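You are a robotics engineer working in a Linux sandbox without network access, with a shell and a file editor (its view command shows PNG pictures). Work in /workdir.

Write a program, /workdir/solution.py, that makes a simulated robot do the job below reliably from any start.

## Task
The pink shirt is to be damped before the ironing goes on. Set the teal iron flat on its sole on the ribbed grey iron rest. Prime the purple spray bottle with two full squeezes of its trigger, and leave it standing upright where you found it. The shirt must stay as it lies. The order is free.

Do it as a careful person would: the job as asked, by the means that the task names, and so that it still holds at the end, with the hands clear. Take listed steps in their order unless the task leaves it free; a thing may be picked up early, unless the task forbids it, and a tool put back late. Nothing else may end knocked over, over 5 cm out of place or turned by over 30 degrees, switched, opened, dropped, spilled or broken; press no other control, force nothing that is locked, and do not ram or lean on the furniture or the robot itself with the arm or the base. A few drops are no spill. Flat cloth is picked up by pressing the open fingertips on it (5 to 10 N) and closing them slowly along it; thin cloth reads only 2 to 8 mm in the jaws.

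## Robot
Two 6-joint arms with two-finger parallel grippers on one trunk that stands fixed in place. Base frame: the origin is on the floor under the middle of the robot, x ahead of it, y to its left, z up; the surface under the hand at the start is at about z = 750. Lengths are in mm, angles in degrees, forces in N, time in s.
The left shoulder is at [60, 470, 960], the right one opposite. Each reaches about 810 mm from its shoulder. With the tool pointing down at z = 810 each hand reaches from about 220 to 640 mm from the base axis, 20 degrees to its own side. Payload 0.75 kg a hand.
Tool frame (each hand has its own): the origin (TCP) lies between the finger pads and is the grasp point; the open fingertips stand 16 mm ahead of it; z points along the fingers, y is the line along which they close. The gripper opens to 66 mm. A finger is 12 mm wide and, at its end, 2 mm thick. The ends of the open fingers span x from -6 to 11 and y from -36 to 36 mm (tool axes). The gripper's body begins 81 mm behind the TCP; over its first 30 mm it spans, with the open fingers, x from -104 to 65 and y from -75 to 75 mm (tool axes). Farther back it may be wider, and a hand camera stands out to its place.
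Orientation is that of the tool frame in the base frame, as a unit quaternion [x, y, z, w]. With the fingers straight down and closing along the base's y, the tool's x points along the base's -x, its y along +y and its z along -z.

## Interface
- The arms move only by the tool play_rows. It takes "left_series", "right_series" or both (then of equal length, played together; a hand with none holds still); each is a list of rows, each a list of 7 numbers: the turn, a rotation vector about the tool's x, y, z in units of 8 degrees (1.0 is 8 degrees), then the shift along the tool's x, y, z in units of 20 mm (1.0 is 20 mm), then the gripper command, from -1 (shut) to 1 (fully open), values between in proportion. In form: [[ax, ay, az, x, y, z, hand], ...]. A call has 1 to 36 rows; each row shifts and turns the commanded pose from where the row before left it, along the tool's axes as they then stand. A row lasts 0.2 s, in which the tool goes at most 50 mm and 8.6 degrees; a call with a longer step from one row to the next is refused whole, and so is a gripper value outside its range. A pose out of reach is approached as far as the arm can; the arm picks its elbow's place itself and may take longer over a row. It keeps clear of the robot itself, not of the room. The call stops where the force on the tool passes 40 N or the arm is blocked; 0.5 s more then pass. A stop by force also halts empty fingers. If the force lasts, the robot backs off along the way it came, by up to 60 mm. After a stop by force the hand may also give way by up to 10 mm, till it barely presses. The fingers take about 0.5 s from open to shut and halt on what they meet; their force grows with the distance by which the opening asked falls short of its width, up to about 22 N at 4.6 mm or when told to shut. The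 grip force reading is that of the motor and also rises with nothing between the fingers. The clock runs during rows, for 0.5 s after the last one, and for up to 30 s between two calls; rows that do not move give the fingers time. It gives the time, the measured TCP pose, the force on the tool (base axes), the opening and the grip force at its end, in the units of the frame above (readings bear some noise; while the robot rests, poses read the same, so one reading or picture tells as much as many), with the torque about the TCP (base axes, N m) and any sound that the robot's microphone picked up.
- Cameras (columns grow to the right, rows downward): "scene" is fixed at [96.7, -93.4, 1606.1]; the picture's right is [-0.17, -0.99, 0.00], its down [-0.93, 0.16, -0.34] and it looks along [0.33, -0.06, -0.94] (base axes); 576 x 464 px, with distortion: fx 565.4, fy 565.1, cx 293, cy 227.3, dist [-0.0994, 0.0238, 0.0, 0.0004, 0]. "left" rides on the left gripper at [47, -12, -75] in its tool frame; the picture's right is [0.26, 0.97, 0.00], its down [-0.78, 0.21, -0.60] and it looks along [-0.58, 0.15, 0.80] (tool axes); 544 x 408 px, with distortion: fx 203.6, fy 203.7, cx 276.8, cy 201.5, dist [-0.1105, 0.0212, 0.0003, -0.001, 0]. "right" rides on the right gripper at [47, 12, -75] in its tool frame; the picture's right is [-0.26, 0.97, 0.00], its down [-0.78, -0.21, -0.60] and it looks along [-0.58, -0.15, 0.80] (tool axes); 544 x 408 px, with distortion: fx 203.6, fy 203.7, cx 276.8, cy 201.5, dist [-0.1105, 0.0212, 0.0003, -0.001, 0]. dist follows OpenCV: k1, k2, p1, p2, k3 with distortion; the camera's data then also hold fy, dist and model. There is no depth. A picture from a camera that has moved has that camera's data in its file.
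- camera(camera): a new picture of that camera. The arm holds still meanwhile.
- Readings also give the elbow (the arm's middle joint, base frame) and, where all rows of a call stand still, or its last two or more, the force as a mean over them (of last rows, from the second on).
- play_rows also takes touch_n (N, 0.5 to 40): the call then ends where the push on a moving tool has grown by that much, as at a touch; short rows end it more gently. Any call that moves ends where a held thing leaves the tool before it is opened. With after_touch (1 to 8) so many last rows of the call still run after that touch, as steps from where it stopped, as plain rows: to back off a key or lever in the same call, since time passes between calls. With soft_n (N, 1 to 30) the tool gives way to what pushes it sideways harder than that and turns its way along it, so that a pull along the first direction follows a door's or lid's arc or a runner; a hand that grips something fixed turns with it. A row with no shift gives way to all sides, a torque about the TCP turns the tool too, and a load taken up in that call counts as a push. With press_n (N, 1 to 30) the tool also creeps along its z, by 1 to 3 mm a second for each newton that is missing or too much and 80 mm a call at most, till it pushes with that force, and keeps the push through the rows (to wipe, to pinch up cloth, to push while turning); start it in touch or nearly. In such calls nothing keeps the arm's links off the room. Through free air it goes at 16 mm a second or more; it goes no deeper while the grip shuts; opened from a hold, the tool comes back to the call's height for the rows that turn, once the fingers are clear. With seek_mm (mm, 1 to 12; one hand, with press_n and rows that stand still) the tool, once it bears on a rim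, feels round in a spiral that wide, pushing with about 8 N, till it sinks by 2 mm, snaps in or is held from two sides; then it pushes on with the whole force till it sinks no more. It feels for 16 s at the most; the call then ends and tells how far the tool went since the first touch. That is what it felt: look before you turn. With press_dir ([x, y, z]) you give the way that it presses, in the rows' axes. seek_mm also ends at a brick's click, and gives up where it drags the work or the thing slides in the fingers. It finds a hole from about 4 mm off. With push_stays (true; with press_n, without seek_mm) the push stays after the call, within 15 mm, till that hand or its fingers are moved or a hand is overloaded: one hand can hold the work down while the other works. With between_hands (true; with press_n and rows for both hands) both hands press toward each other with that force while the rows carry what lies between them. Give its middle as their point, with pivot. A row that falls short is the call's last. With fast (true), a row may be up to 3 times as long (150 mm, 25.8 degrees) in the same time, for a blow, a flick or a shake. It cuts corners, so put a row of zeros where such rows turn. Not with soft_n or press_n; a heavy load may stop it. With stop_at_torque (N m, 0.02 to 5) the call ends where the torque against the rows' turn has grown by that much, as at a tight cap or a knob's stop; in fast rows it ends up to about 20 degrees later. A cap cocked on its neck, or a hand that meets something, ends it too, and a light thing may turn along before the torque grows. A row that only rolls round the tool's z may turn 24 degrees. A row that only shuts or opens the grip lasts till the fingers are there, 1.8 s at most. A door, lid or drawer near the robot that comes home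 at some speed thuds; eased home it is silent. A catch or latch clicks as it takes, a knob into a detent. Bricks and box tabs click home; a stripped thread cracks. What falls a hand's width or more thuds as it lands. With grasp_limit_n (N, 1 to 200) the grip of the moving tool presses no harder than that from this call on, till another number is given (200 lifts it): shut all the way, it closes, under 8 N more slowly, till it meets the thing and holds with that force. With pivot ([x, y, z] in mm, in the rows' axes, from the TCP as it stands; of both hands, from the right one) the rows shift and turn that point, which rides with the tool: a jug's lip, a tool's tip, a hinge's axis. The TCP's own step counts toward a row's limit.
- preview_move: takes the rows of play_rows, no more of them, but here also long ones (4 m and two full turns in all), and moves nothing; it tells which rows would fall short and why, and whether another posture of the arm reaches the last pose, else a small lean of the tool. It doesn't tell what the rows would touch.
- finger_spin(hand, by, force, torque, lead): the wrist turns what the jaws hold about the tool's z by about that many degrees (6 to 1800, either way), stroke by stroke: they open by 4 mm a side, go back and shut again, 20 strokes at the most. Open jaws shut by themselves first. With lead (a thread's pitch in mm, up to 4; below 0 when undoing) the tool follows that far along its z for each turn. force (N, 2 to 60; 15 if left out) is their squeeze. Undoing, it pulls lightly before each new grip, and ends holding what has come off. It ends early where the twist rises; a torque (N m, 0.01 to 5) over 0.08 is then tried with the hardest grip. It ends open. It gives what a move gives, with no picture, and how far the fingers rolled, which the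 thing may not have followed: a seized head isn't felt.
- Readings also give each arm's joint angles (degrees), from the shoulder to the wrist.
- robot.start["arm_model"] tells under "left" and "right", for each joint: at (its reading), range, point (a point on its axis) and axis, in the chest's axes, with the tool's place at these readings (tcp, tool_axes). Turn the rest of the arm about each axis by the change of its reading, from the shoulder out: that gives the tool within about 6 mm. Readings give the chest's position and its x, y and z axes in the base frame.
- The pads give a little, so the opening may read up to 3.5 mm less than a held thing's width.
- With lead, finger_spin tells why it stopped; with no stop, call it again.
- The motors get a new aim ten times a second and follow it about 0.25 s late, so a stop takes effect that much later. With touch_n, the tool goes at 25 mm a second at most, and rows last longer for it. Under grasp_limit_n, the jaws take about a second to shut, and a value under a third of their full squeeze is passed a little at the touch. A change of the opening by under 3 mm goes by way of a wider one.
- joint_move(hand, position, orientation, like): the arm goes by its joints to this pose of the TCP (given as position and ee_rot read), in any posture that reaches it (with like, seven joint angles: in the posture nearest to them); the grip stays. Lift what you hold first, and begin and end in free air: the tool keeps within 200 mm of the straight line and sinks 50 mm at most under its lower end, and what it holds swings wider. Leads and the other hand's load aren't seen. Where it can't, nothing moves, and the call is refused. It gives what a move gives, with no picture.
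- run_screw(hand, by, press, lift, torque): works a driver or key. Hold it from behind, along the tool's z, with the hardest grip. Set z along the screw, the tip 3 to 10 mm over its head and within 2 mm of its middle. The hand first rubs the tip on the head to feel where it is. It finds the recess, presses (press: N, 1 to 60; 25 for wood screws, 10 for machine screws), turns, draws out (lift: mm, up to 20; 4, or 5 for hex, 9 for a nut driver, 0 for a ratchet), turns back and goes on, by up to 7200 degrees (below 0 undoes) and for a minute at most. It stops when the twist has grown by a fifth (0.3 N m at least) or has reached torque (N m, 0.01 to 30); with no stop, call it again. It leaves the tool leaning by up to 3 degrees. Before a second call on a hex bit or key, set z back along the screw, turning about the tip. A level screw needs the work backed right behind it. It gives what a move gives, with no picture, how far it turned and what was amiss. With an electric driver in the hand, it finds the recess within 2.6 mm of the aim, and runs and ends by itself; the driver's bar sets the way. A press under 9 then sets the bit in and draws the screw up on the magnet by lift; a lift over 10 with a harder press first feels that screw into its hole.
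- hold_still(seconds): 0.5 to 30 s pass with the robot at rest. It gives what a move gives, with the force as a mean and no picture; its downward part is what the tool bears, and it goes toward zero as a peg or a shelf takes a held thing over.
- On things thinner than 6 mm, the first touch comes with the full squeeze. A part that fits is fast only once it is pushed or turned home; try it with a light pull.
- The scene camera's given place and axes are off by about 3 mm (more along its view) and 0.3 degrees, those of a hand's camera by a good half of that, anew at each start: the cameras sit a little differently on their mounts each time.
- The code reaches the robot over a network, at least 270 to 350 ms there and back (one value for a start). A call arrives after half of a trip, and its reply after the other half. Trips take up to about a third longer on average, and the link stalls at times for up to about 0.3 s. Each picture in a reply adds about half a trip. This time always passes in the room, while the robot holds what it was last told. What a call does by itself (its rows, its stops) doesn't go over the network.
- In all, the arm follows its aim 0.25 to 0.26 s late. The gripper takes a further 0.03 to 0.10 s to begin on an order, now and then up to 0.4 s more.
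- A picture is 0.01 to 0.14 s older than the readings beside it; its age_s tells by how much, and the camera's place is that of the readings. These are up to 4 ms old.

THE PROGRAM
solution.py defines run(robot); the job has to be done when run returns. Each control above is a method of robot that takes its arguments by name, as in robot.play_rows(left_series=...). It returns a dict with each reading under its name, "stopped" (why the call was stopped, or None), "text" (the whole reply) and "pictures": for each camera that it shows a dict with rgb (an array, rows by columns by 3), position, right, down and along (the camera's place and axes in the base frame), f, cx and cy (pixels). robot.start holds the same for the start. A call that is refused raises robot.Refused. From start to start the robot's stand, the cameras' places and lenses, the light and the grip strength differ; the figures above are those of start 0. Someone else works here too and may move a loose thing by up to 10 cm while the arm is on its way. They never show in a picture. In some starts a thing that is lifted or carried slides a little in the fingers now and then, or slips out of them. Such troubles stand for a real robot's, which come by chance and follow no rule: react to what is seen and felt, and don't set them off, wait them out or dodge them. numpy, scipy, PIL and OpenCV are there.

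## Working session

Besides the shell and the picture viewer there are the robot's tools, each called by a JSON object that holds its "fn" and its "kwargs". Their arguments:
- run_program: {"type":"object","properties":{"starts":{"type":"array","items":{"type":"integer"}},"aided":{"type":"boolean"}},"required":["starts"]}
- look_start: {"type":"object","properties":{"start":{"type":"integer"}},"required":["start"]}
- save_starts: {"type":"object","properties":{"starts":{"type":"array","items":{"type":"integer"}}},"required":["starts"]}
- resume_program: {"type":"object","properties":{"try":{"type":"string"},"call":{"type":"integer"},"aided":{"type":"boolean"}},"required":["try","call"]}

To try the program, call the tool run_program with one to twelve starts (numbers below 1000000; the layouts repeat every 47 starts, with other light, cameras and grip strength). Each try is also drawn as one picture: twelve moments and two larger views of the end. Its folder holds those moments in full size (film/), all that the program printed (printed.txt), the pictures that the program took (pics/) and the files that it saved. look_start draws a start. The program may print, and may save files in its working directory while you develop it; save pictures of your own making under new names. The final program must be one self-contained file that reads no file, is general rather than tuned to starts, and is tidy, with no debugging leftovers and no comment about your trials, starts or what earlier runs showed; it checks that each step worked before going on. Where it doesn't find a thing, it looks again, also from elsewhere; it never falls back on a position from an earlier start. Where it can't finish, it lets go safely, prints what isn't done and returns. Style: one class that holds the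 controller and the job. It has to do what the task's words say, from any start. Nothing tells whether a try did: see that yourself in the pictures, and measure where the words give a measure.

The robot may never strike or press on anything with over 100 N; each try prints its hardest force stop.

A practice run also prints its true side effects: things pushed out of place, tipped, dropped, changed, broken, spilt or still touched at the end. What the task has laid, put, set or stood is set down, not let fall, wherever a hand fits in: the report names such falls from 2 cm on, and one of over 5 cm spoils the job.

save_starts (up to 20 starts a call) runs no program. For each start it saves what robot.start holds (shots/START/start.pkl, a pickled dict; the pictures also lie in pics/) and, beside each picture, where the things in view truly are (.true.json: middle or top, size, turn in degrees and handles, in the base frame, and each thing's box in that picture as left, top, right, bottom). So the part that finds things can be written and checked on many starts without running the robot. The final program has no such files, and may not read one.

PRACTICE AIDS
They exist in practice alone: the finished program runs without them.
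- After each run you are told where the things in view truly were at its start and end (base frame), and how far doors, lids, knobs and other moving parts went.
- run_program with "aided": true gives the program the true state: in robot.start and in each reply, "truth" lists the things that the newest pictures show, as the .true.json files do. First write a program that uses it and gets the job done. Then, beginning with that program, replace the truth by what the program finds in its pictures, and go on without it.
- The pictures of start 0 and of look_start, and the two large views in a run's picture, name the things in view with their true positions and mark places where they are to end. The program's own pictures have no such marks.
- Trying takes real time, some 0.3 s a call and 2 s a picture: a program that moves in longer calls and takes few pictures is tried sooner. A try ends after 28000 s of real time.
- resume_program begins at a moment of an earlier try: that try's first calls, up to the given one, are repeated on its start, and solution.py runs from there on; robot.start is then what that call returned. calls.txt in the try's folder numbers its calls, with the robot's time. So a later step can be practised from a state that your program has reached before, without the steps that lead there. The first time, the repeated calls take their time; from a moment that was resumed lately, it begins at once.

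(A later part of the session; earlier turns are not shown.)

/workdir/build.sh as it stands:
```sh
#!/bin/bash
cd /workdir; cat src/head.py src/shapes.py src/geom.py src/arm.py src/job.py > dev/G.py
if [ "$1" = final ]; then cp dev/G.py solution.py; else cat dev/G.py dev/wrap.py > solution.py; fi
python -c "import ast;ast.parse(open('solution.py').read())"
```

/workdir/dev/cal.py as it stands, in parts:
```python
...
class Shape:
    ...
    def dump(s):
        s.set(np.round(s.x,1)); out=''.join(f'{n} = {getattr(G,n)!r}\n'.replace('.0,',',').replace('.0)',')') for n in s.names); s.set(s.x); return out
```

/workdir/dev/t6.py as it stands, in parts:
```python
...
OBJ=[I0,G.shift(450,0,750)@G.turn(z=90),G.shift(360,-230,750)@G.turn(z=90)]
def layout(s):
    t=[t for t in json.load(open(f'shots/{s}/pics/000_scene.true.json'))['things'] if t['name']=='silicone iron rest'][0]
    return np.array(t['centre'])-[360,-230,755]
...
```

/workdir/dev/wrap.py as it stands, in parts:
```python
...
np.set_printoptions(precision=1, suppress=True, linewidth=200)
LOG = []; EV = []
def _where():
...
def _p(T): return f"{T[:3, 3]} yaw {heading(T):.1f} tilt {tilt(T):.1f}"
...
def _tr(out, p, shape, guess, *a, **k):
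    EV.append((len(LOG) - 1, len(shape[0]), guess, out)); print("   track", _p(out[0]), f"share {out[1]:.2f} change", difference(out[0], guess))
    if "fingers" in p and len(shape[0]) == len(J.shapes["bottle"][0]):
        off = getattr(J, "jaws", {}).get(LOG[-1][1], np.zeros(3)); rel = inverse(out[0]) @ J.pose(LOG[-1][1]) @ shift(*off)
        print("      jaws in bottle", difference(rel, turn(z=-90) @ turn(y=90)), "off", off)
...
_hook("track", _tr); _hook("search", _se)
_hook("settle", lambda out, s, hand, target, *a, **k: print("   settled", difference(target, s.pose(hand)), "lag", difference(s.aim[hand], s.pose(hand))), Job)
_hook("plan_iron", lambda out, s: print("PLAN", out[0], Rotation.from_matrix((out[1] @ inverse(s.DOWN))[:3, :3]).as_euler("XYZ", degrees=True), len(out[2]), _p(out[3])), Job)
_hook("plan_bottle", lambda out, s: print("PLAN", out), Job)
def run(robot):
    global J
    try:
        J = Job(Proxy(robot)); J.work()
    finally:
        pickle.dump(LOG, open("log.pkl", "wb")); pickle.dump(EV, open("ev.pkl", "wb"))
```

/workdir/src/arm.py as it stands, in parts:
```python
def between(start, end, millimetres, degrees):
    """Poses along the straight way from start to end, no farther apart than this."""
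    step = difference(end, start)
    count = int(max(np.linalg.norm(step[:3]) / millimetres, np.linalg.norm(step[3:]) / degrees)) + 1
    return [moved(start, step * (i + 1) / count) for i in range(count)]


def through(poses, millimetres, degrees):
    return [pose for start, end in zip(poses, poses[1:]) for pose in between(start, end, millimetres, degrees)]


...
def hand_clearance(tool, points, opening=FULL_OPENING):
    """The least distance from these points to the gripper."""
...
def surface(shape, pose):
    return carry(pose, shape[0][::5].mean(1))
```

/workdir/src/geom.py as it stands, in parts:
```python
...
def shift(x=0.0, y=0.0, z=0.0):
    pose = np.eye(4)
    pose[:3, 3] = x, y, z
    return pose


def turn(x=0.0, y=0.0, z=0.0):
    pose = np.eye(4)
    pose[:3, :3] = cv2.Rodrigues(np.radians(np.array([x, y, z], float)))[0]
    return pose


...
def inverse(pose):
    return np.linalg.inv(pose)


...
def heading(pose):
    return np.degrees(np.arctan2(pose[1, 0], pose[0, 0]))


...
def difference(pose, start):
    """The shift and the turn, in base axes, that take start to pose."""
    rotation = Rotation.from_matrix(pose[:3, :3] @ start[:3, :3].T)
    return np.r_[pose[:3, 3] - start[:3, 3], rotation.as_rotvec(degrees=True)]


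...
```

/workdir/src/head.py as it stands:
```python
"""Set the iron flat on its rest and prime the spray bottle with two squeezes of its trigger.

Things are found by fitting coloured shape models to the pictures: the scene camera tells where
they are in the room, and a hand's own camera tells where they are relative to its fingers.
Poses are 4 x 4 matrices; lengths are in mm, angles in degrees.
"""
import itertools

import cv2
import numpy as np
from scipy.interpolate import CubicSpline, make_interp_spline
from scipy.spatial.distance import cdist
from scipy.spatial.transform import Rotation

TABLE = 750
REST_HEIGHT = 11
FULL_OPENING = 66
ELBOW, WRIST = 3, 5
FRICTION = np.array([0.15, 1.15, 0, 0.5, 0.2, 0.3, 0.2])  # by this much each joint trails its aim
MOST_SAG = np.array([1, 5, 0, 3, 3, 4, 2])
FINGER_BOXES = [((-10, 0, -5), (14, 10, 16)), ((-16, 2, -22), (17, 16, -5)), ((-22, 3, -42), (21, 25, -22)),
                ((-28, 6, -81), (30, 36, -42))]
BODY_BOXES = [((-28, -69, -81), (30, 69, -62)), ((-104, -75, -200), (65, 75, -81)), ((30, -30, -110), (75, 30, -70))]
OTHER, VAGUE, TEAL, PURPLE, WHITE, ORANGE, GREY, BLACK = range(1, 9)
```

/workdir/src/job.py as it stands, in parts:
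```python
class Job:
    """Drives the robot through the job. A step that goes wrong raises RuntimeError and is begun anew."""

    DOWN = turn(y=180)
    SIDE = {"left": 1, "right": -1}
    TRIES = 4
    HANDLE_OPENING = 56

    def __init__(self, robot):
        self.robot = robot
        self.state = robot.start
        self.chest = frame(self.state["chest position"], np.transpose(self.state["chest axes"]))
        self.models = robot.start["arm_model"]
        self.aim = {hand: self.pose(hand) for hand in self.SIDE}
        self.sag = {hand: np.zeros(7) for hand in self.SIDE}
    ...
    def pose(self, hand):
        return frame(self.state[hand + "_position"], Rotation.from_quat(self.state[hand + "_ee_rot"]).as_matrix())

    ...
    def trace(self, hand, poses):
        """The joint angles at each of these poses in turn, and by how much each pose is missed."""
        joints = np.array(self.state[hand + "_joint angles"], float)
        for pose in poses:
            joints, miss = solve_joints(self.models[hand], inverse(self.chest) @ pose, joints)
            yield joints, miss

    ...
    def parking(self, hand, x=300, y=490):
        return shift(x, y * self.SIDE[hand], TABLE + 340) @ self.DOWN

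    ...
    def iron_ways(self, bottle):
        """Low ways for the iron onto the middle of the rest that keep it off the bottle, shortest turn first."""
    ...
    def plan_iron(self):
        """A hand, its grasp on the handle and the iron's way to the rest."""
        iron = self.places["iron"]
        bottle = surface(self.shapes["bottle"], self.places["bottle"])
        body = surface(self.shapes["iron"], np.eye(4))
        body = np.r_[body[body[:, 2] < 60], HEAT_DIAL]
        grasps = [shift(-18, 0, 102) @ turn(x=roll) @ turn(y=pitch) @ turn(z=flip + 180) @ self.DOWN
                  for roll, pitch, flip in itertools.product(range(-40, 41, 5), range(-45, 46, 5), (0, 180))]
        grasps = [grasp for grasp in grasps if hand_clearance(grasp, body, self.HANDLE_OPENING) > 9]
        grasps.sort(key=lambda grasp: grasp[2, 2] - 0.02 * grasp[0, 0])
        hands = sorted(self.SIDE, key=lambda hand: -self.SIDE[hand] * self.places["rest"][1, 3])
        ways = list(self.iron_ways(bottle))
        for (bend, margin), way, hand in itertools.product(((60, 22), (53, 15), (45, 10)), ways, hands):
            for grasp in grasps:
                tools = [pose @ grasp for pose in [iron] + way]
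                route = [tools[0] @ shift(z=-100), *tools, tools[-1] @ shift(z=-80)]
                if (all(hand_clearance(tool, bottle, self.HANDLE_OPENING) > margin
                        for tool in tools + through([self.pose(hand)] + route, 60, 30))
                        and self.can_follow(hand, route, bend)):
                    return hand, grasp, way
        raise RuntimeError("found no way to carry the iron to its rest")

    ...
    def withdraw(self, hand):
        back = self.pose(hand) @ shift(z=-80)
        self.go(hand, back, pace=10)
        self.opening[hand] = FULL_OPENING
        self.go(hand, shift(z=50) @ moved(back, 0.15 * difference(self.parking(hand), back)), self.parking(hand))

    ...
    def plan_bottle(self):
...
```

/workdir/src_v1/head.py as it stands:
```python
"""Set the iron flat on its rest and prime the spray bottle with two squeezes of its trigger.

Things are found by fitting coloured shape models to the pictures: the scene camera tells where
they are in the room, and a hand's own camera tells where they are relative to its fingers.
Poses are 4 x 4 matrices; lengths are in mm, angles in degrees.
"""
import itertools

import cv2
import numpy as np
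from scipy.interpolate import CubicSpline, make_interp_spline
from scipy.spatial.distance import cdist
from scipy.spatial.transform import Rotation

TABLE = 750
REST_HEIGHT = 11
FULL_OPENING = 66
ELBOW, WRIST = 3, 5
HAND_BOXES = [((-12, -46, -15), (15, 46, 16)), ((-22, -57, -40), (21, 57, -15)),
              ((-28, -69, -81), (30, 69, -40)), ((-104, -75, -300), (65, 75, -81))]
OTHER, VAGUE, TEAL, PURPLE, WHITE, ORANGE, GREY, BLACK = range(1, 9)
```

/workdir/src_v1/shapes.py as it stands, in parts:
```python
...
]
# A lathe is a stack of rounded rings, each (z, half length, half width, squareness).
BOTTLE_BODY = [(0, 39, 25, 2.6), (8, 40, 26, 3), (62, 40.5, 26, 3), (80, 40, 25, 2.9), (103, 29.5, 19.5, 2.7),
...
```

```bash
cd /workdir && python - <<'E'
import json,glob
for t in json.load(open('/workdir/shots/0/pics/000_scene.true.json'))['things']: print(t)
E
cat dev/t9.py; sed -n 1,30p dev/t6.py; cat dev/showlog.py dev/viz.py
```

```text
{'name': 'iron', 'centre': [460.0, -107.0, 817.0], 'size': [246.0, 108.0, 118.0], 'yaw': 179.0, 'tilt': 6, 'foot_top_z': [745.0, 888.0], 'handles': [[493.0, -108.0, 858.0]], 'box': [227, 102, 299, 271]}
{'name': 'silicone iron rest', 'centre': [360.0, -230.0, 755.0], 'size': [250.0, 130.0, 11.0], 'yaw': -90.0, 'tilt': 0, 'foot_top_z': [750.0, 761.0], 'box': [277, 196, 439, 297]}
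{'name': 'linen spray trigger', 'centre': [450.0, 39.0, 930.0], 'handles': [[450.0, 46.0, 925.0]], 'moves': 'turns', 'axis': [-1.0, 0.0, 0.0], 'pivot': [450.0, 35.0, 953.0], 'now': -0.0, 'shut_open': [0.0, 20.0], 'box': [147, 173, 157, 185]}
{'name': 'linen spray', 'centre': [450.0, 8.0, 862.0], 'size': [99.0, 52.0, 225.0], 'yaw': -90.0, 'tilt': 0, 'foot_top_z': [750.0, 975.0], 'box': [129, 143, 226, 232]}
{'name': 'heat dial', 'centre': [475.0, -107.0, 817.0], 'handles': [[475.0, -107.0, 818.0]], 'moves': 'turns', 'axis': [0.11, 0.0, 0.99], 'pivot': [475.0, -107.0, 813.0], 'now': 0.0, 'shut_open': [0.0, 270.0], 'box': [248, 168, 277, 181]}
{'name': 'iron plug', 'centre': [310.0, -520.0, 755.0], 'size': [34.0, 50.0, 45.0], 'yaw': 0.0, 'tilt': 0, 'foot_top_z': [732.0, 777.0], 'box': [519, 232, 554, 256]}
{'name': 'socket switch', 'centre': [382.0, -513.0, 752.0], 'handles': [[383.0, -513.0, 756.0]], 'moves': 'turns', 'axis': [0.0, 1.0, 0.0], 'pivot': [382.0, -513.0, 750.0], 'now': 12.0, 'shut_open': [-12.0, 12.0], 'box': [508, 197, 527, 215]}
{'name': 'cord guard', 'centre': [602.0, -110.0, 842.0], 'moves': 'turns', 'axis': [-0.03, -1.0, 0.0], 'pivot': [571.0, -110.0, 849.0], 'now': -10.0, 'shut_open': [-10.0, 100.0], 'box': [247, 82, 259, 112]}
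from t6 import *
class R:
    Refused=RuntimeError
    def preview_move(s,**k): return {'text':''}
d=pickle.load(open('shots/6/start.pkl','rb')); r=R(); r.start=d
print(G.Job.straddle(1,0,0,150).round(2)); print(G.Job.straddle(-1,0,0,150).round(2))
for s in range(6):
    j=G.Job(r); L=G.shift(*layout(s)); j.places=dict(zip(('iron','bottle','rest'),[L@T for T in OBJ]))
    st=dict(d)
    for h in j.SIDE:
        T=G.shift(300,490*j.SIDE[h],1090)@j.DOWN; q=np.array(d[h+'_joint angles'])
        for P in G.between(j.aim[h],T,60,20): q=G.solve_joints(d['arm_model'][h],G.inverse(j.chest)@P,q)
        j.aim[h]=T; st[h+'_joint angles']=q
    j.state=st; t=time.time(); out=j.plan_iron(); print(layout(s),out[0],Rot.from_matrix((out[1]@G.inverse(j.DOWN))[:3,:3]).as_euler('XYZ',degrees=True),len(out[2]),G.heading(out[3]),round(time.time()-t,1),j.plan_bottle())
from cal import *
import json
I0=G.turn(z=178.5)@G.turn(y=-6.3); I0[:3,3]=np.array([460,-107,817])-59*I0[:3,2]
OBJ=[I0,G.shift(450,0,750)@G.turn(z=90),G.shift(360,-230,750)@G.turn(z=90)]
def layout(s):
    t=[t for t in json.load(open(f'shots/{s}/pics/000_scene.true.json'))['things'] if t['name']=='silicone iron rest'][0]
    return np.array(t['centre'])-[360,-230,755]
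S=(G.iron_shape(),G.bottle_shape(),G.rest_shape())
if __name__=='__main__':
  for s in range(36):
    p=pickle.load(open(f'shots/{s}/start.pkl','rb'))['pictures']['scene']; out=''
    for sh,c,T in zip(S,(G.TEAL,G.PURPLE,G.GREY),OBJ):
        t=time.time(); pose,share=G.search(p,sh,c,750); d=G.difference(pose,G.shift(*layout(s))@T)
        if c==G.GREY: d=G.difference(pose@G.turn(z=180),G.shift(*layout(s))@T) if abs(d[5])>90 else d
        out+=f' | {share:.2f} {time.time()-t:.1f}s '+' '.join(f'{x:5.1f}' for x in (d if c==G.TEAL else d[[0,1,5]]))
    print(f'{s:2d}',out,flush=True)
import sys; sys.path.insert(0,'dev')
from lib import *
from sheet import sheet
L=pickle.load(open(sys.argv[1]+'/log.pkl','rb'))
cam=sys.argv[2]; sel=sys.argv[3] if len(sys.argv)>3 else ':'
cols=int(sys.argv[4]) if len(sys.argv)>4 else 3; sc=float(sys.argv[5]) if len(sys.argv)>5 else 1
ims=[]
for i,(tag,c,r,st) in enumerate(L):
    if c!=cam: continue
    im=r['pictures'][c]['rgb'][:,:,::-1].copy()
    cv2.putText(im,f'{i} {tag}',(5,20),0,.6,(0,255,0),2); ims.append(im)
ims=eval(f'ims[{sel}]')
cv2.imwrite('view/log.png',sheet(ims,cols,sc))
import numpy as np,cv2
def draw(G,p,shape,pose,size=400,label='',reach=3,full=False):
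    px,n,pl,col,q=G.outline(p,shape,pose)
    if len(px)==0: return np.zeros((size,size,3),np.uint8)
    off,seen=G.find_edges(p,px,n,col,reach)
    lo,hi=px.min(0),px.max(0); c=(lo+hi)/2; s=size/((hi-lo).max()*1.1+14)
    A=np.array([[s,0,size/2-s*c[0]],[0,s,size/2-s*c[1]]])
    im=cv2.warpAffine(p['rgb'][:,:,::-1],A,(size,size),flags=cv2.INTER_CUBIC)
    for a,o,k in zip(px,off,seen):
        u=(a-c)*s+size/2
        cv2.circle(im,tuple(np.rint(u*16).astype(int)),22,(0,255,0) if k and abs(o)<1.2 else (0,0,255),-1,cv2.LINE_AA,4)
    cv2.putText(im,label,(4,16),0,.5,(0,0,0),3);cv2.putText(im,label,(4,16),0,.5,(0,255,255),1)
    return im
def whole(G,p,items,label='',sc=1):
    im=cv2.resize(p['rgb'][:,:,::-1],None,fx=sc,fy=sc,interpolation=cv2.INTER_CUBIC).copy()
    for shape,pose in items:
        if pose is None: continue
        px,n,pl,col,q=G.outline(p,shape,pose)
        if len(px)==0: continue
        off,seen=G.find_edges(p,px,n,col,3)
        for a,o,k in zip(px,off,seen):
            cv2.circle(im,tuple(np.rint(((a+.5)*sc-.5)*16).astype(int)),14,(0,255,0) if k and abs(o)<1.2 else (0,0,255),-1,cv2.LINE_AA,4)
    cv2.putText(im,label,(4,16),0,.5,(0,0,0),3);cv2.putText(im,label,(4,16),0,.5,(0,255,255),1)
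    return im
```

```bash
cd /workdir && python - <<'E'
s=open('src/shapes.py').read()
s=s.replace("# A lathe is","HEAT_DIAL = [(-21 + 20 * np.cos(angle), 20 * np.sin(angle), 64) for angle in np.arange(0, 6, 0.5)]\n# A lathe is")
open('src/shapes.py','w').write(s)
j=open('src/job.py').read()
j=j.replace('body = surface(self.shapes["iron"], np.eye(4))','body = self.shapes["iron"][0].mean(1)')
open('src/job.py','w').write(j)
w=open('dev/wrap.py').read()
w=w.replace('"fingers" in p and','LOG[-1][1] != "scene" and')
w=w.replace('len(out[2]), _p(out[3])','len(out[2]), _p(out[2][-1])')
w=w.replace('''print("   settled", difference(target, s.pose(hand)), "lag", difference(s.aim[hand], s.pose(hand)))''','''print("   settled", out, difference(target, s.pose(hand)), "sag", np.delete(s.sag[hand], 2))''')
w=w.replace('''EV.append((len(LOG) - 1, len(shape[0]), guess, out));''','''EV.append((len(LOG) - 1, len(shape[0]), guess, out)); HID[len(LOG) - 1] = p["hidden"];''').replace("LOG = []; EV = []","LOG = []; EV = []; HID = {}")
w=w.replace('''pickle.dump(EV, open("ev.pkl", "wb"))''','''pickle.dump(EV, open("ev.pkl", "wb")); pickle.dump(HID, open("hid.pkl", "wb"))''')
open('dev/wrap.py','w').write(w)
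E
./build.sh; cat > dev/t9.py <<'E'
from t6 import *
class R:
    Refused=RuntimeError
    def preview_move(s,**k): return {'text':''}
d=pickle.load(open('shots/6/start.pkl','rb')); r=R(); r.start=d
def parked(places):
    j=G.Job(r); j.places=places; st=dict(d)
    for h in j.SIDE:
        T=j.parking(h); q=list(j.trace(h,G.between(j.aim[h],T,60,20)))[-1][0]
        j.aim[h]=T; st[h+'_joint angles']=q; st[h+'_position']=T[:3,3]; st[h+'_ee_rot']=Rot.from_matrix(T[:3,:3]).as_quat()
    j.state=st; return j
if __name__=='__main__':
  for s in range(6):
    L=G.shift(*layout(s)); j=parked(dict(zip(('iron','bottle','rest'),[L@T for T in OBJ])))
    t=time.time(); out=j.plan_iron(); t=time.time()-t
    tools=[p@out[1] for p in [j.places['iron']]+out[2]]; Q=np.array([q for q,_ in j.trace(out[0],G.through([j.pose(out[0])]+tools,60,20))])
    b=G.surface(j.shapes['bottle'],j.places['bottle'])
    print(layout(s),out[0],Rot.from_matrix((out[1]@G.inverse(j.DOWN))[:3,:3]).as_euler('XYZ',degrees=True),len(out[2]),round(G.heading(out[2][-1])),'t',round(t,1),'elbow',Q[:,3].min().round(),'roll',Q[:,6].max().round(),'clear',round(min(G.hand_clearance(t,b,56) for t in tools)))
    j.places['iron']=G.shift(z=-18)@out[2][-1]; print('    ',j.plan_bottle())
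E
python dev/t9.py
```

```text
[0. 0. 0.] right [-20.   0. 180.] 7 90 t 0.3 elbow 66.0 roll 149.0 clear 25
     ('left', 1, 0)Traceback (most recent call last):
  File "/workdir/dev/t9.py", line 15, in <module>
    t=time.time(); out=j.plan_iron(); t=time.time()-t
                       ~~~~~~~~~~~^^
  File "/workdir/dev/G.py", line 652, in plan_iron
    raise RuntimeError("found no way to carry the iron to its rest")
RuntimeError: found no way to carry the iron to its rest
```

```bash
cd /workdir && cat > dev/t11.py <<'E'
from t9 import *
import itertools
L=G.shift(*layout(int(sys.argv[1]))); j=parked(dict(zip(('iron','bottle','rest'),[L@T for T in OBJ])))
iron=j.places['iron']; b=G.surface(j.shapes['bottle'],j.places['bottle'])
body=j.shapes['iron'][0].mean(1); body=np.r_[body[body[:,2]<60],G.HEAT_DIAL]
ways=list(j.iron_ways(b)); print(len(ways))
way=ways[0]
for flip in (180,0):
  print('flip',flip,'cols pitch 10..55; body/bottle/elbow start/elbow min/roll max')
  for roll in range(-15,-51,-5):
    o=f'{roll:4d}'
    for pitch in range(10,56,5):
        g=G.shift(-18,0,102)@G.turn(x=roll)@G.turn(y=pitch)@G.turn(z=flip+180)@j.DOWN
        tools=[p@g for p in [iron]+way]
        Q0=[q for q,_ in j.trace('right',G.through([j.pose('right'),tools[0]],60,20))]
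        Q=np.array([q for q,_ in j.trace('right',G.through([j.pose('right')]+tools+[tools[-1]@G.shift(z=-80)],60,20))])
        o+=' | %2.0f %2.0f %2.0f %2.0f %3.0f %2.0f'%(G.hand_clearance(g,body,56),min(G.hand_clearance(t,b,56) for t in tools),Q0[-1][3],Q[:,3].min(),np.abs(Q[:,6]).max(),np.abs(Q[:,5]).min())
    print(o)
E
python dev/t11.py 1
```

```text
1
flip 180 cols pitch 10..55; body/bottle/elbow start/elbow min/roll max
 -15 | 15 16 20 20 138 63 | 15 15 23 21 136 61 | 14 15 -4 -46 134 59 | 13 13  3 -41 133 56 | 13 12 21 17 130 54 | 13 12 22 21 125 51 | 13 11 34  3 119 49 | 13 11 41 13 112 47 | 14 11 45 24 104 44 | 15 12 49 11  94 42
 -20 | 12 22 27 11 139 56 | 12 21 -2 -55 135 55 | 12 20  5 -50 134 52 | 11 19 19 16 132 50 | 10 19 24 24 129 47 | 10 19 35 35 124 45 | 10 18 42 11 117 42 | 11 18 47 27 109 41 | 12 18 50  4  99 38 | 13 17 53 25  88 37
 -25 | 10 28 -1 -63 137 52 | 10 27  7 -59 136 49 |  9 25 19 17 135 46 |  8 24 25 25 133 43 |  7 23 36 36 129 41 |  7 22 43 43 123 38 |  7 22 48 31 115 36 |  8 22 52  4 105 34 |  9 22 55 16  94 32 | 10 20 57  6  81 32
 -30 |  7 32  8 -66 139 46 |  7 31 18 18 139 41 |  6 31 24 24 137 40 |  5 30 37 37 135 37 |  5 28 44 44 131 34 |  4 27 50 50 124 32 |  4 26 54 40 114 30 |  5 26 57 21 102 28 |  7 25 59 26  88 27 |  8 25 60  4  73 28
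 -35 |  4 37 15 15 143 31 |  3 35 22 22 142 33 |  3 34 36 36 141 32 |  3 33 44 44 138 30 |  2 33 50 50 133 28 |  1 32 55 55 126 25 |  1 30 58 47 114 24 |  3 29 61 33  99 22 |  4 28 62  4  81 22 |  5 27 63 11  64 24
 -40 |  1 42 12 12 146 23 |  2 40 35 35 147 25 |  2 39 44 44 146 24 |  2 37 50 50 144 24 |  2 36 55 55 138 22 |  2 34 59 59 130 19 |  2 34 62 52 116 18 |  2 33 64 40  95 16 |  2 30 65 16  71 17 |  3 28 66 26  52 20
 -45 |  1 48 31 31 153 15 |  2 46 42 42 154 17 |  2 44 49 49 154 16 |  2 42 55 55 151 18 |  2 40 59 59 147 15 |  3 38 63 63 138 13 |  3 36 65 56 120 12 |  3 35 67 45  89 10 |  2 34 68 28  56 13 |  2 31 68  8  36 17
 -50 |  2 52 39 39 160  8 |  2 51 47 47 162 10 |  2 49 54 54 162  9 |  3 47 59 59 162 12 |  3 44 63 63 160  8 |  3 42 66 66 154  6 |  3 40 68 59 135  6 |  3 38 70 49  77  5 |  3 36 70 34  30  9 |  3 35 70  3  27 15
flip 0 cols pitch 10..55; body/bottle/elbow start/elbow min/roll max
 -15 | 15 15  3 -55 120 71 | 13 15 13 13 145 66 | 13 15 29 16 147 63 | 12 13  0 -41 122 59 | 12 12 21 17 147 54 | 11 12 22 21 147 50 | 10 11 34  5 146 45 | 10 11 40 13 144 42 | 11 11 45 24 142 39 | 11 12 49 11 143 37
 -20 | 12 22 16 11 149 56 | 11 20 29 28 150 57 | 10 19 -0 -50 119 60 | 10 19 20 17 152 55 | 10 19 24 24 152 50 |  9 19 35 35 152 45 |  8 18 42 11 151 41 |  8 18 47 27 149 37 |  8 18 50  4 147 34 |  9 18 53 25 146 33
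 -25 | 10 28 27 27 155 48 |  8 27 -1 -59 118 61 |  8 25  5 -54 118 56 |  7 23 25 25 157 48 |  7 23 36 36 157 45 |  6 22 43 43 157 40 |  5 22 48 31 156 36 |  5 22 52  4 154 32 |  5 22 55 16 152 30 |  6 22 57  5 148 29
 -30 |  7 32 -3 -66 118 63 |  6 31  5 -62 118 57 |  5 31 24 24 163 41 |  4 29 37 37 163 40 |  5 28 44 44 163 38 |  4 27 49 49 162 35 |  3 26 53 40 161 30 |  2 26 57 22 160 27 |  3 25 59 25 158 25 |  4 25 60  4 154 25
 -35 |  4 37  7 -70 118 60 |  3 35 22 22 169 33 |  2 34 36 36 169 32 |  2 33 44 44 169 33 |  2 32 50 50 168 30 |  1 31 55 55 168 29 |  0 30 58 47 167 25 |  0 29 61 33 165 22 |  0 27 62  4 163 20 |  1 27 63 11 160 21
 -40 |  1 42 11 11 177 23 |  0 40 34 34 176 25 |  0 38 44 44 176 24 |  1 37 50 50 175 25 |  2 35 55 55 174 23 |  2 34 59 59 173 22 |  2 34 62 52 172 18 |  2 32 64 40 170 16 |  2 30 65 16 168 15 |  2 28 66 26 165 17
 -45 |  1 47 31 31 185 15 |  1 46 42 42 184 17 |  1 43 49 49 183 16 |  1 41 55 55 182 18 |  1 39 59 59 180 16 |  1 37 63 63 179 15 |  2 36 65 56 177 12 |  2 35 67 45 176 10 |  2 33 68 28 173 11 |  2 30 68  8 170 13
 -50 |  2 50 39 39 194  8 |  2 50 47 47 192 10 |  2 49 54 54 190  9 |  2 46 59 59 188 12 |  2 44 63 63 186  8 |  2 41 66 66 185  9 |  2 39 68 59 183  7 |  2 37 70 49 181  5 |  2 35 70 34 178  7 |  2 34 70  4 176  9
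```

```bash
cd /workdir && python - <<'E'
h=open('src/head.py').read()
a=h.index('FINGER_BOXES'); b=h.index('BODY_BOXES')
h=h[:a]+'''FINGER_BOXES = [((-5, 0, 8), (11, 4, 16)), ((-9, 1, -5), (13, 10, 8)), ((-15, 2, -22), (17, 16, -5)),
                ((-22, 3, -42), (21, 25, -22)), ((-28, 6, -81), (30, 36, -42))]
'''+h[b:]
open('src/head.py','w').write(h)
j=open('src/job.py').read()
j=j.replace('''shift(-18, 0, 102) @ turn(x=roll) @ turn(y=pitch) @ turn(z=flip + 180) @ self.DOWN
''','''shift(-10, 0, 103) @ turn(x=roll) @ turn(y=pitch) @ turn(z=flip + 180) @ self.DOWN @ shift(z=-2)
''')
j=j.replace("self.HANDLE_OPENING) > 9]","self.HANDLE_OPENING) > 7]").replace("HANDLE_OPENING = 56","HANDLE_OPENING = 54")
j=j.replace("tools[-1] @ shift(z=-80)]","shift(z=-18) @ tools[-1] @ shift(z=-50)]").replace("back = self.pose(hand) @ shift(z=-80)","back = self.pose(hand) @ shift(z=-50)")
j=j.replace("((60, 22), (53, 15), (45, 10))","((62, 22), (56, 18), (48, 10))")
open('src/job.py','w').write(j)
E
./build.sh; python dev/t9.py
```

```text
[0. 0. 0.] right [-20.   0. 180.] 7 90 t 0.3 elbow 69.0 roll 149.0 clear 24
     ('left', 1, 0)
[100. 100.   0.] right [-40.  35.  -0.] 7 90 t 3.0 elbow 62.0 roll -6.0 clear 34
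     ('left', 1, 0)
[100.  50.   0.] right [-30.  30. 180.] 7 90 t 1.8 elbow 64.0 roll 164.0 clear 29
     ('left', 1, 0)
[ 0. 50.  0.] right [-20.  10. 180.] 7 90 t 0.4 elbow 67.0 roll 160.0 clear 23
     ('left', 1, 0)
[50. 50.  0.] right [-25.  20. 180.] 7 90 t 0.9 elbow 66.0 roll 163.0 clear 27
     ('left', 1, 0)
[ 50. 100.   0.] right [-30.  25.  -0.] 7 90 t 1.9 elbow 62.0 roll -8.0 clear 30
     ('left', 1, 0)
```

{"fn": "run_program", "kwargs": {"starts": [0,1], "aided": true}}

```text
start 0: the program ran to its end; ended at 164 s after 84 calls; force stops 0; side effects: none; picture: runs/012_start0/film.png
truly, at the start (base frame, mm): iron middle [460.0, -107.0, 817.0], turned 179.0 degrees; silicone iron rest middle [360.0, -230.0, 755.0], turned -90.0 degrees; linen spray trigger middle [450.0, 39.0, 930.0], turned to -0.0 degrees (shut 0.0, open 20.0); linen spray middle [450.0, 8.0, 862.0], turned -90.0 degrees; heat dial middle [475.0, -107.0, 817.0], turned to 0.0 degrees (shut 0.0, open 270.0); iron plug middle [310.0, -520.0, 755.0], turned 0.0 degrees; socket switch middle [382.0, -513.0, 752.0], turned to 12.0 degrees (shut -12.0, open 12.0); cord guard middle [602.0, -110.0, 842.0], turned to -10.0 degrees (shut -10.0, open 100.0)
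truly, at the end (base frame, mm): iron middle [358.0, -231.0, 820.0], turned 97.0 degrees; silicone iron rest middle [359.0, -232.0, 755.0], turned -90.0 degrees; linen spray trigger middle [450.0, 43.0, 930.0], turned to -0.0 degrees (shut 0.0, open 20.0); cord guard middle [374.0, -369.0, 862.0], turned to -7.0 degrees (shut -10.0, open 100.0); iron plug middle [310.0, -520.0, 755.0], turned 0.0 degrees; socket switch middle [382.0, -513.0, 752.0], turned to 12.0 degrees (shut -12.0, open 12.0); heat dial middle [360.0, -246.0, 822.0], turned to 0.0 degrees (shut 0.0, open 270.0)
truly, parts that move: linen spray trigger turns from 0 (shut) to 20 (open) degrees: -0 at the start, -0 to 6.5 on the way, -0 at the end; heat dial turns from 0 (shut) to 270 (open) degrees: 0 at the start, 0 to 0 on the way, 0 at the end; socket switch turns from -12 (shut) to 12 (open) degrees: 12 at the start, 12 to 12 on the way, 12 at the end; cord guard turns from -10 (shut) to 100 (open) degrees: -10 at the start, -10 to -5.6 on the way, -7 at the end
61 B[450, 8, 862] y-90 t0 R[359, -232, 755] y-90 t0 trig -0.0
   track [456.7  -0.2 757.3] yaw 91.1 tilt 1.5 share 0.86 change [ 0.1 -0.2 -0.3 -0.1  0.1  0.1]
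      jaws in bottle [ 13.7   0.5 160.3   0.    0.1   1.9] off [ 0.2 -0.9 -1.7]
  . 144.7 prime_bottle l n1 [453.8  16.5 917.8] F [-2  6 -1] w 56.2 8.5 [  67.3   51.    78.1 -103.6   75.7  132. ]  I[358, -231, 820] y97 t0 z761 B[450, 10, 863] y-90 t1 R[359, -232, 755] y-90 t0 trig 6.5 
  . 146.3 prime_bottle l n1 [454.2  16.4 918.1] F [ 3 -8 -5] w 65.9 0.0 [  67.2   51.    78.1 -103.8   75.6  132. ]  I[358, -231, 820] y97 t0 z761 B[450, 11, 863] y-91 t1 R[359, -232, 755] y-90 t0 trig -0.0 
PIC 21 left prime_bottle  I[358, -231, 820] y97 t0 z761 B[450, 11, 863] y-91 t1 R[359, -232, 755] y-90 t0 trig -0.0
   track [456.6   3.3 758. ] yaw 90.6 tilt 1.3 share 0.83 change [ 0.   3.2  0.3  0.5  0.1 -0.4]
      jaws in bottle [ 12.2   0.2 160.   -0.    1.    2.4] off [ 0.2 -0.9 -1.7]
  . 149.5 settle<prime_bottle l n8 [454.6  16.2 910.4] F [-3  6  2] w 65.9 0.1 [  67.2   52.3   77.5 -104.2   76.2  132.9]  I[358, -231, 820] y97 t0 z761 B[450, 11, 863] y-91 t0 R[359, -232, 755] y-90 t0 trig -0.0 
  . 151.4 settle<prime_bottle l n5 [454.4  16.7 903. ] F [ 0 -2  0] w 65.9 0.2 [  67.2   52.7   77.9 -104.1   75.6  133. ]  I[358, -231, 820] y97 t0 z761 B[450, 12, 862] y-91 t0 R[359, -232, 755] y-90 t0 trig -0.0 
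   settled True [-0.   0.6  1.7 -0.1 -0.2  0.1] sag [ 0.  -0.5  0.1 -0.3  0.2 -0. ]
PIC 22 left prime_bottle  I[358, -231, 820] y97 t0 z761 B[450, 12, 862] y-91 t0 R[359, -232, 755] y-90 t0 trig -0.0
   track [454.5   3.9 756.8] yaw 90.3 tilt 1.1 share 0.88 change [-2.1  3.8 -0.8  0.1  0.4 -0.7]
      jaws in bottle [ 10.8  -1.  146.1  -0.1  -0.    2.5] off [ 0.2 -0.9 -1.7]
  . 155.4 settle<prime_bottle l n12 [418.6  16.1 902.1] F [-2 10  1] w 65.9 0.0 [  71.1   51.1   81.9 -102.1   79.2  134.5]  I[358, -231, 820] y97 t0 z761 B[450, 12, 862] y-91 t0 R[359, -232, 755] y-90 t0 trig -0.0 
   settled True [ 0.8 -0.6  1.7 -0.4 -0.1  0.2] sag [-0.  -0.5 -0.3 -0.2  0.3 -0.1]
  . 158.1 withdraw<prime_bottle l n9 [369.2  14.9 902.1] F [ 1  2 -2] w 65.9 0.1 [ 76.7  49.4  85.8 -98.4  83.7 136. ]  I[358, -231, 820] y97 t0 z761 B[450, 12, 862] y-91 t0 R[359, -232, 755] y-90 t0 trig -0.0 
  . 163.3 withdraw<prime_bottle l n22 [ 299.9  493.4 1089.4] F [-1 -1 -5] w 65.9 0.0 [ -6.6 -21.9 106.5   1.3  95.7  -6.9]  I[358, -231, 820] y97 t0 z761 R[359, -232, 755] y-90 t0 trig -0.0 
Setback: the trigger did not go home
done 0

start 1: the program ran to its end; ended at 172 s after 72 calls; force stops 3, the hardest at 40 N; side effects: none; picture: runs/012_start1/film.png
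truly, at the start (base frame, mm): iron middle [560.0, -7.0, 817.0], turned 179.0 degrees; silicone iron rest middle [460.0, -130.0, 755.0], turned -90.0 degrees; linen spray trigger middle [550.0, 139.0, 930.0], turned to -0.0 degrees (shut 0.0, open 20.0); linen spray middle [550.0, 108.0, 862.0], turned -90.0 degrees; heat dial middle [575.0, -7.0, 817.0], turned to 0.0 degrees (shut 0.0, open 270.0); iron plug middle [410.0, -420.0, 755.0], turned 0.0 degrees; socket switch middle [482.0, -413.0, 752.0], turned to 12.0 degrees (shut -12.0, open 12.0); cord guard middle [702.0, -10.0, 842.0], turned to -10.0 degrees (shut -10.0, open 100.0)
truly, at the end (base frame, mm): iron middle [561.0, -40.0, 817.0], turned 174.0 degrees; silicone iron rest middle [460.0, -130.0, 755.0], turned -90.0 degrees; linen spray trigger middle [550.0, 139.0, 930.0], turned to -0.0 degrees (shut 0.0, open 20.0); iron plug middle [410.0, -420.0, 755.0], turned 0.0 degrees; socket switch middle [482.0, -413.0, 752.0], turned to 12.0 degrees (shut -12.0, open 12.0)
truly, parts that move: linen spray trigger turns from 0 (shut) to 20 (open) degrees: -0 at the start, -0 to -0 on the way, -0 at the end; heat dial turns from 0 (shut) to 270 (open) degrees: 0 at the start, 0 to 0 on the way, 0 at the end; socket switch turns from -12 (shut) to 12 (open) degrees: 12 at the start, 12 to 12 on the way, 12 at the end; cord guard turns from -10 (shut) to 100 (open) degrees: -10 at the start, -10 to -9.5 on the way, -9.9 at the end
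_iron<move_iron r n6 [576.3 -44.3 867.1] F [ 9  8 -5] w 32.3 32.7 [  36.9   46.3   65.2   18.9   28.1 -135.6]  I[558, -36, 817] y174 t6 z745 B[550, 108, 862] y-90 t0 R[460, -131, 755] y-90 t0 trig -0.0 
  . 151.2 settle<carry_iron<move_iron r n5 [579.  -47.6 867.1] F [ 24  16 -10] w 32.3 32.9 [  36.6   46.2   65.3   18.9   28.  -136.1]  I[561, -39, 817] y174 t6 z745 B[550, 108, 862] y-90 t0 R[460, -131, 755] y-90 t0 trig -0.0 
  . 153.1 settle<carry_iron<move_iron r n5 [579.6 -47.4 867.8] F [ 25  18 -17] w 32.3 33.3 [  36.6   46.2   65.3   18.4   27.7 -135.4]  I[562, -39, 818] y174 t5 z747 B[550, 108, 862] y-90 t0 R[460, -131, 755] y-90 t0 trig -0.0 
  . 154.9 settle<carry_iron<move_iron r n5 [577.1 -47.3 867.2] F [-11  -8  -2] w 32.3 33.5 [  36.6   46.1   65.2   18.5   28.6 -135.5]  I[559, -39, 818] y174 t6 z745 B[550, 108, 862] y-90 t0 R[460, -131, 755] y-90 t0 trig -0.0 ['stopped in row 5 (right hand): the force on the tool passed its limit at 40 N (the readings are from after the stop); the commanded pose is now the measured one']
  . 156.9 set_down<move_iron r n6 [578.6 -47.7 867. ] F [ 19  12 -12] w 32.3 32.6 [  36.6   46.1   65.6   18.5   27.6 -134.9]  I[560, -39, 817] y174 t6 z745 B[550, 108, 862] y-90 t0 R[460, -131, 755] y-90 t0 trig -0.0 
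  . 159.1 set_down<move_iron r n6 [577.8 -47.5 867.7] F [ 12  11 -10] w 32.3 33.0 [  36.6   46.1   65.4   18.8   28.1 -135.7]  I[559, -39, 818] y174 t6 z746 B[550, 108, 862] y-90 t0 R[460, -131, 755] y-90 t0 trig -0.0 
  . 161.0 set_down<move_iron r n5 [579.4 -47.7 866.6] F [-1 -1  0] w 32.3 33.1 [  36.5   46.3   65.5   19.    27.6 -135.5]  I[561, -39, 817] y174 t6 z745 B[550, 108, 862] y-90 t0 R[460, -130, 755] y-90 t0 trig -0.0 
  . 163.1 set_down<move_iron r n4 [579.5 -48.2 866.3] F [10  6  1] w 54.4 0.2 [  36.5   46.2   65.5   18.8   27.6 -135.2]  I[561, -40, 817] y174 t6 z745 B[550, 108, 862] y-90 t0 R[460, -130, 755] y-90 t0 trig -0.0 
  . 165.6 withdraw<move_iron r n8 [554.9 -71.8 893.7] F [ 1  2 -4] w 54.4 0.0 [  36.    37.4   76.    20.1   26.9 -136.7]  I[561, -40, 817] y174 t6 z745 B[550, 108, 862] y-90 t0 R[460, -130, 755] y-90 t0 trig -0.0 
  . 171.9 withdraw<move_iron r n27 [ 292.9 -494.2 1090.6] F [-1 -1  2] w 66.2 0.2 [ -7.  -24.  107.9   1.2  95.2  -6.3]  I[561, -40, 817] y174 t6 z745 R[460, -130, 755] y-90 t0 trig -0.0 
Setback: stopped in row 5 (right hand): the force on the tool passed its limit at 40 N (the readings are from after the stop); the commanded pose is now the measured one
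done 0
```

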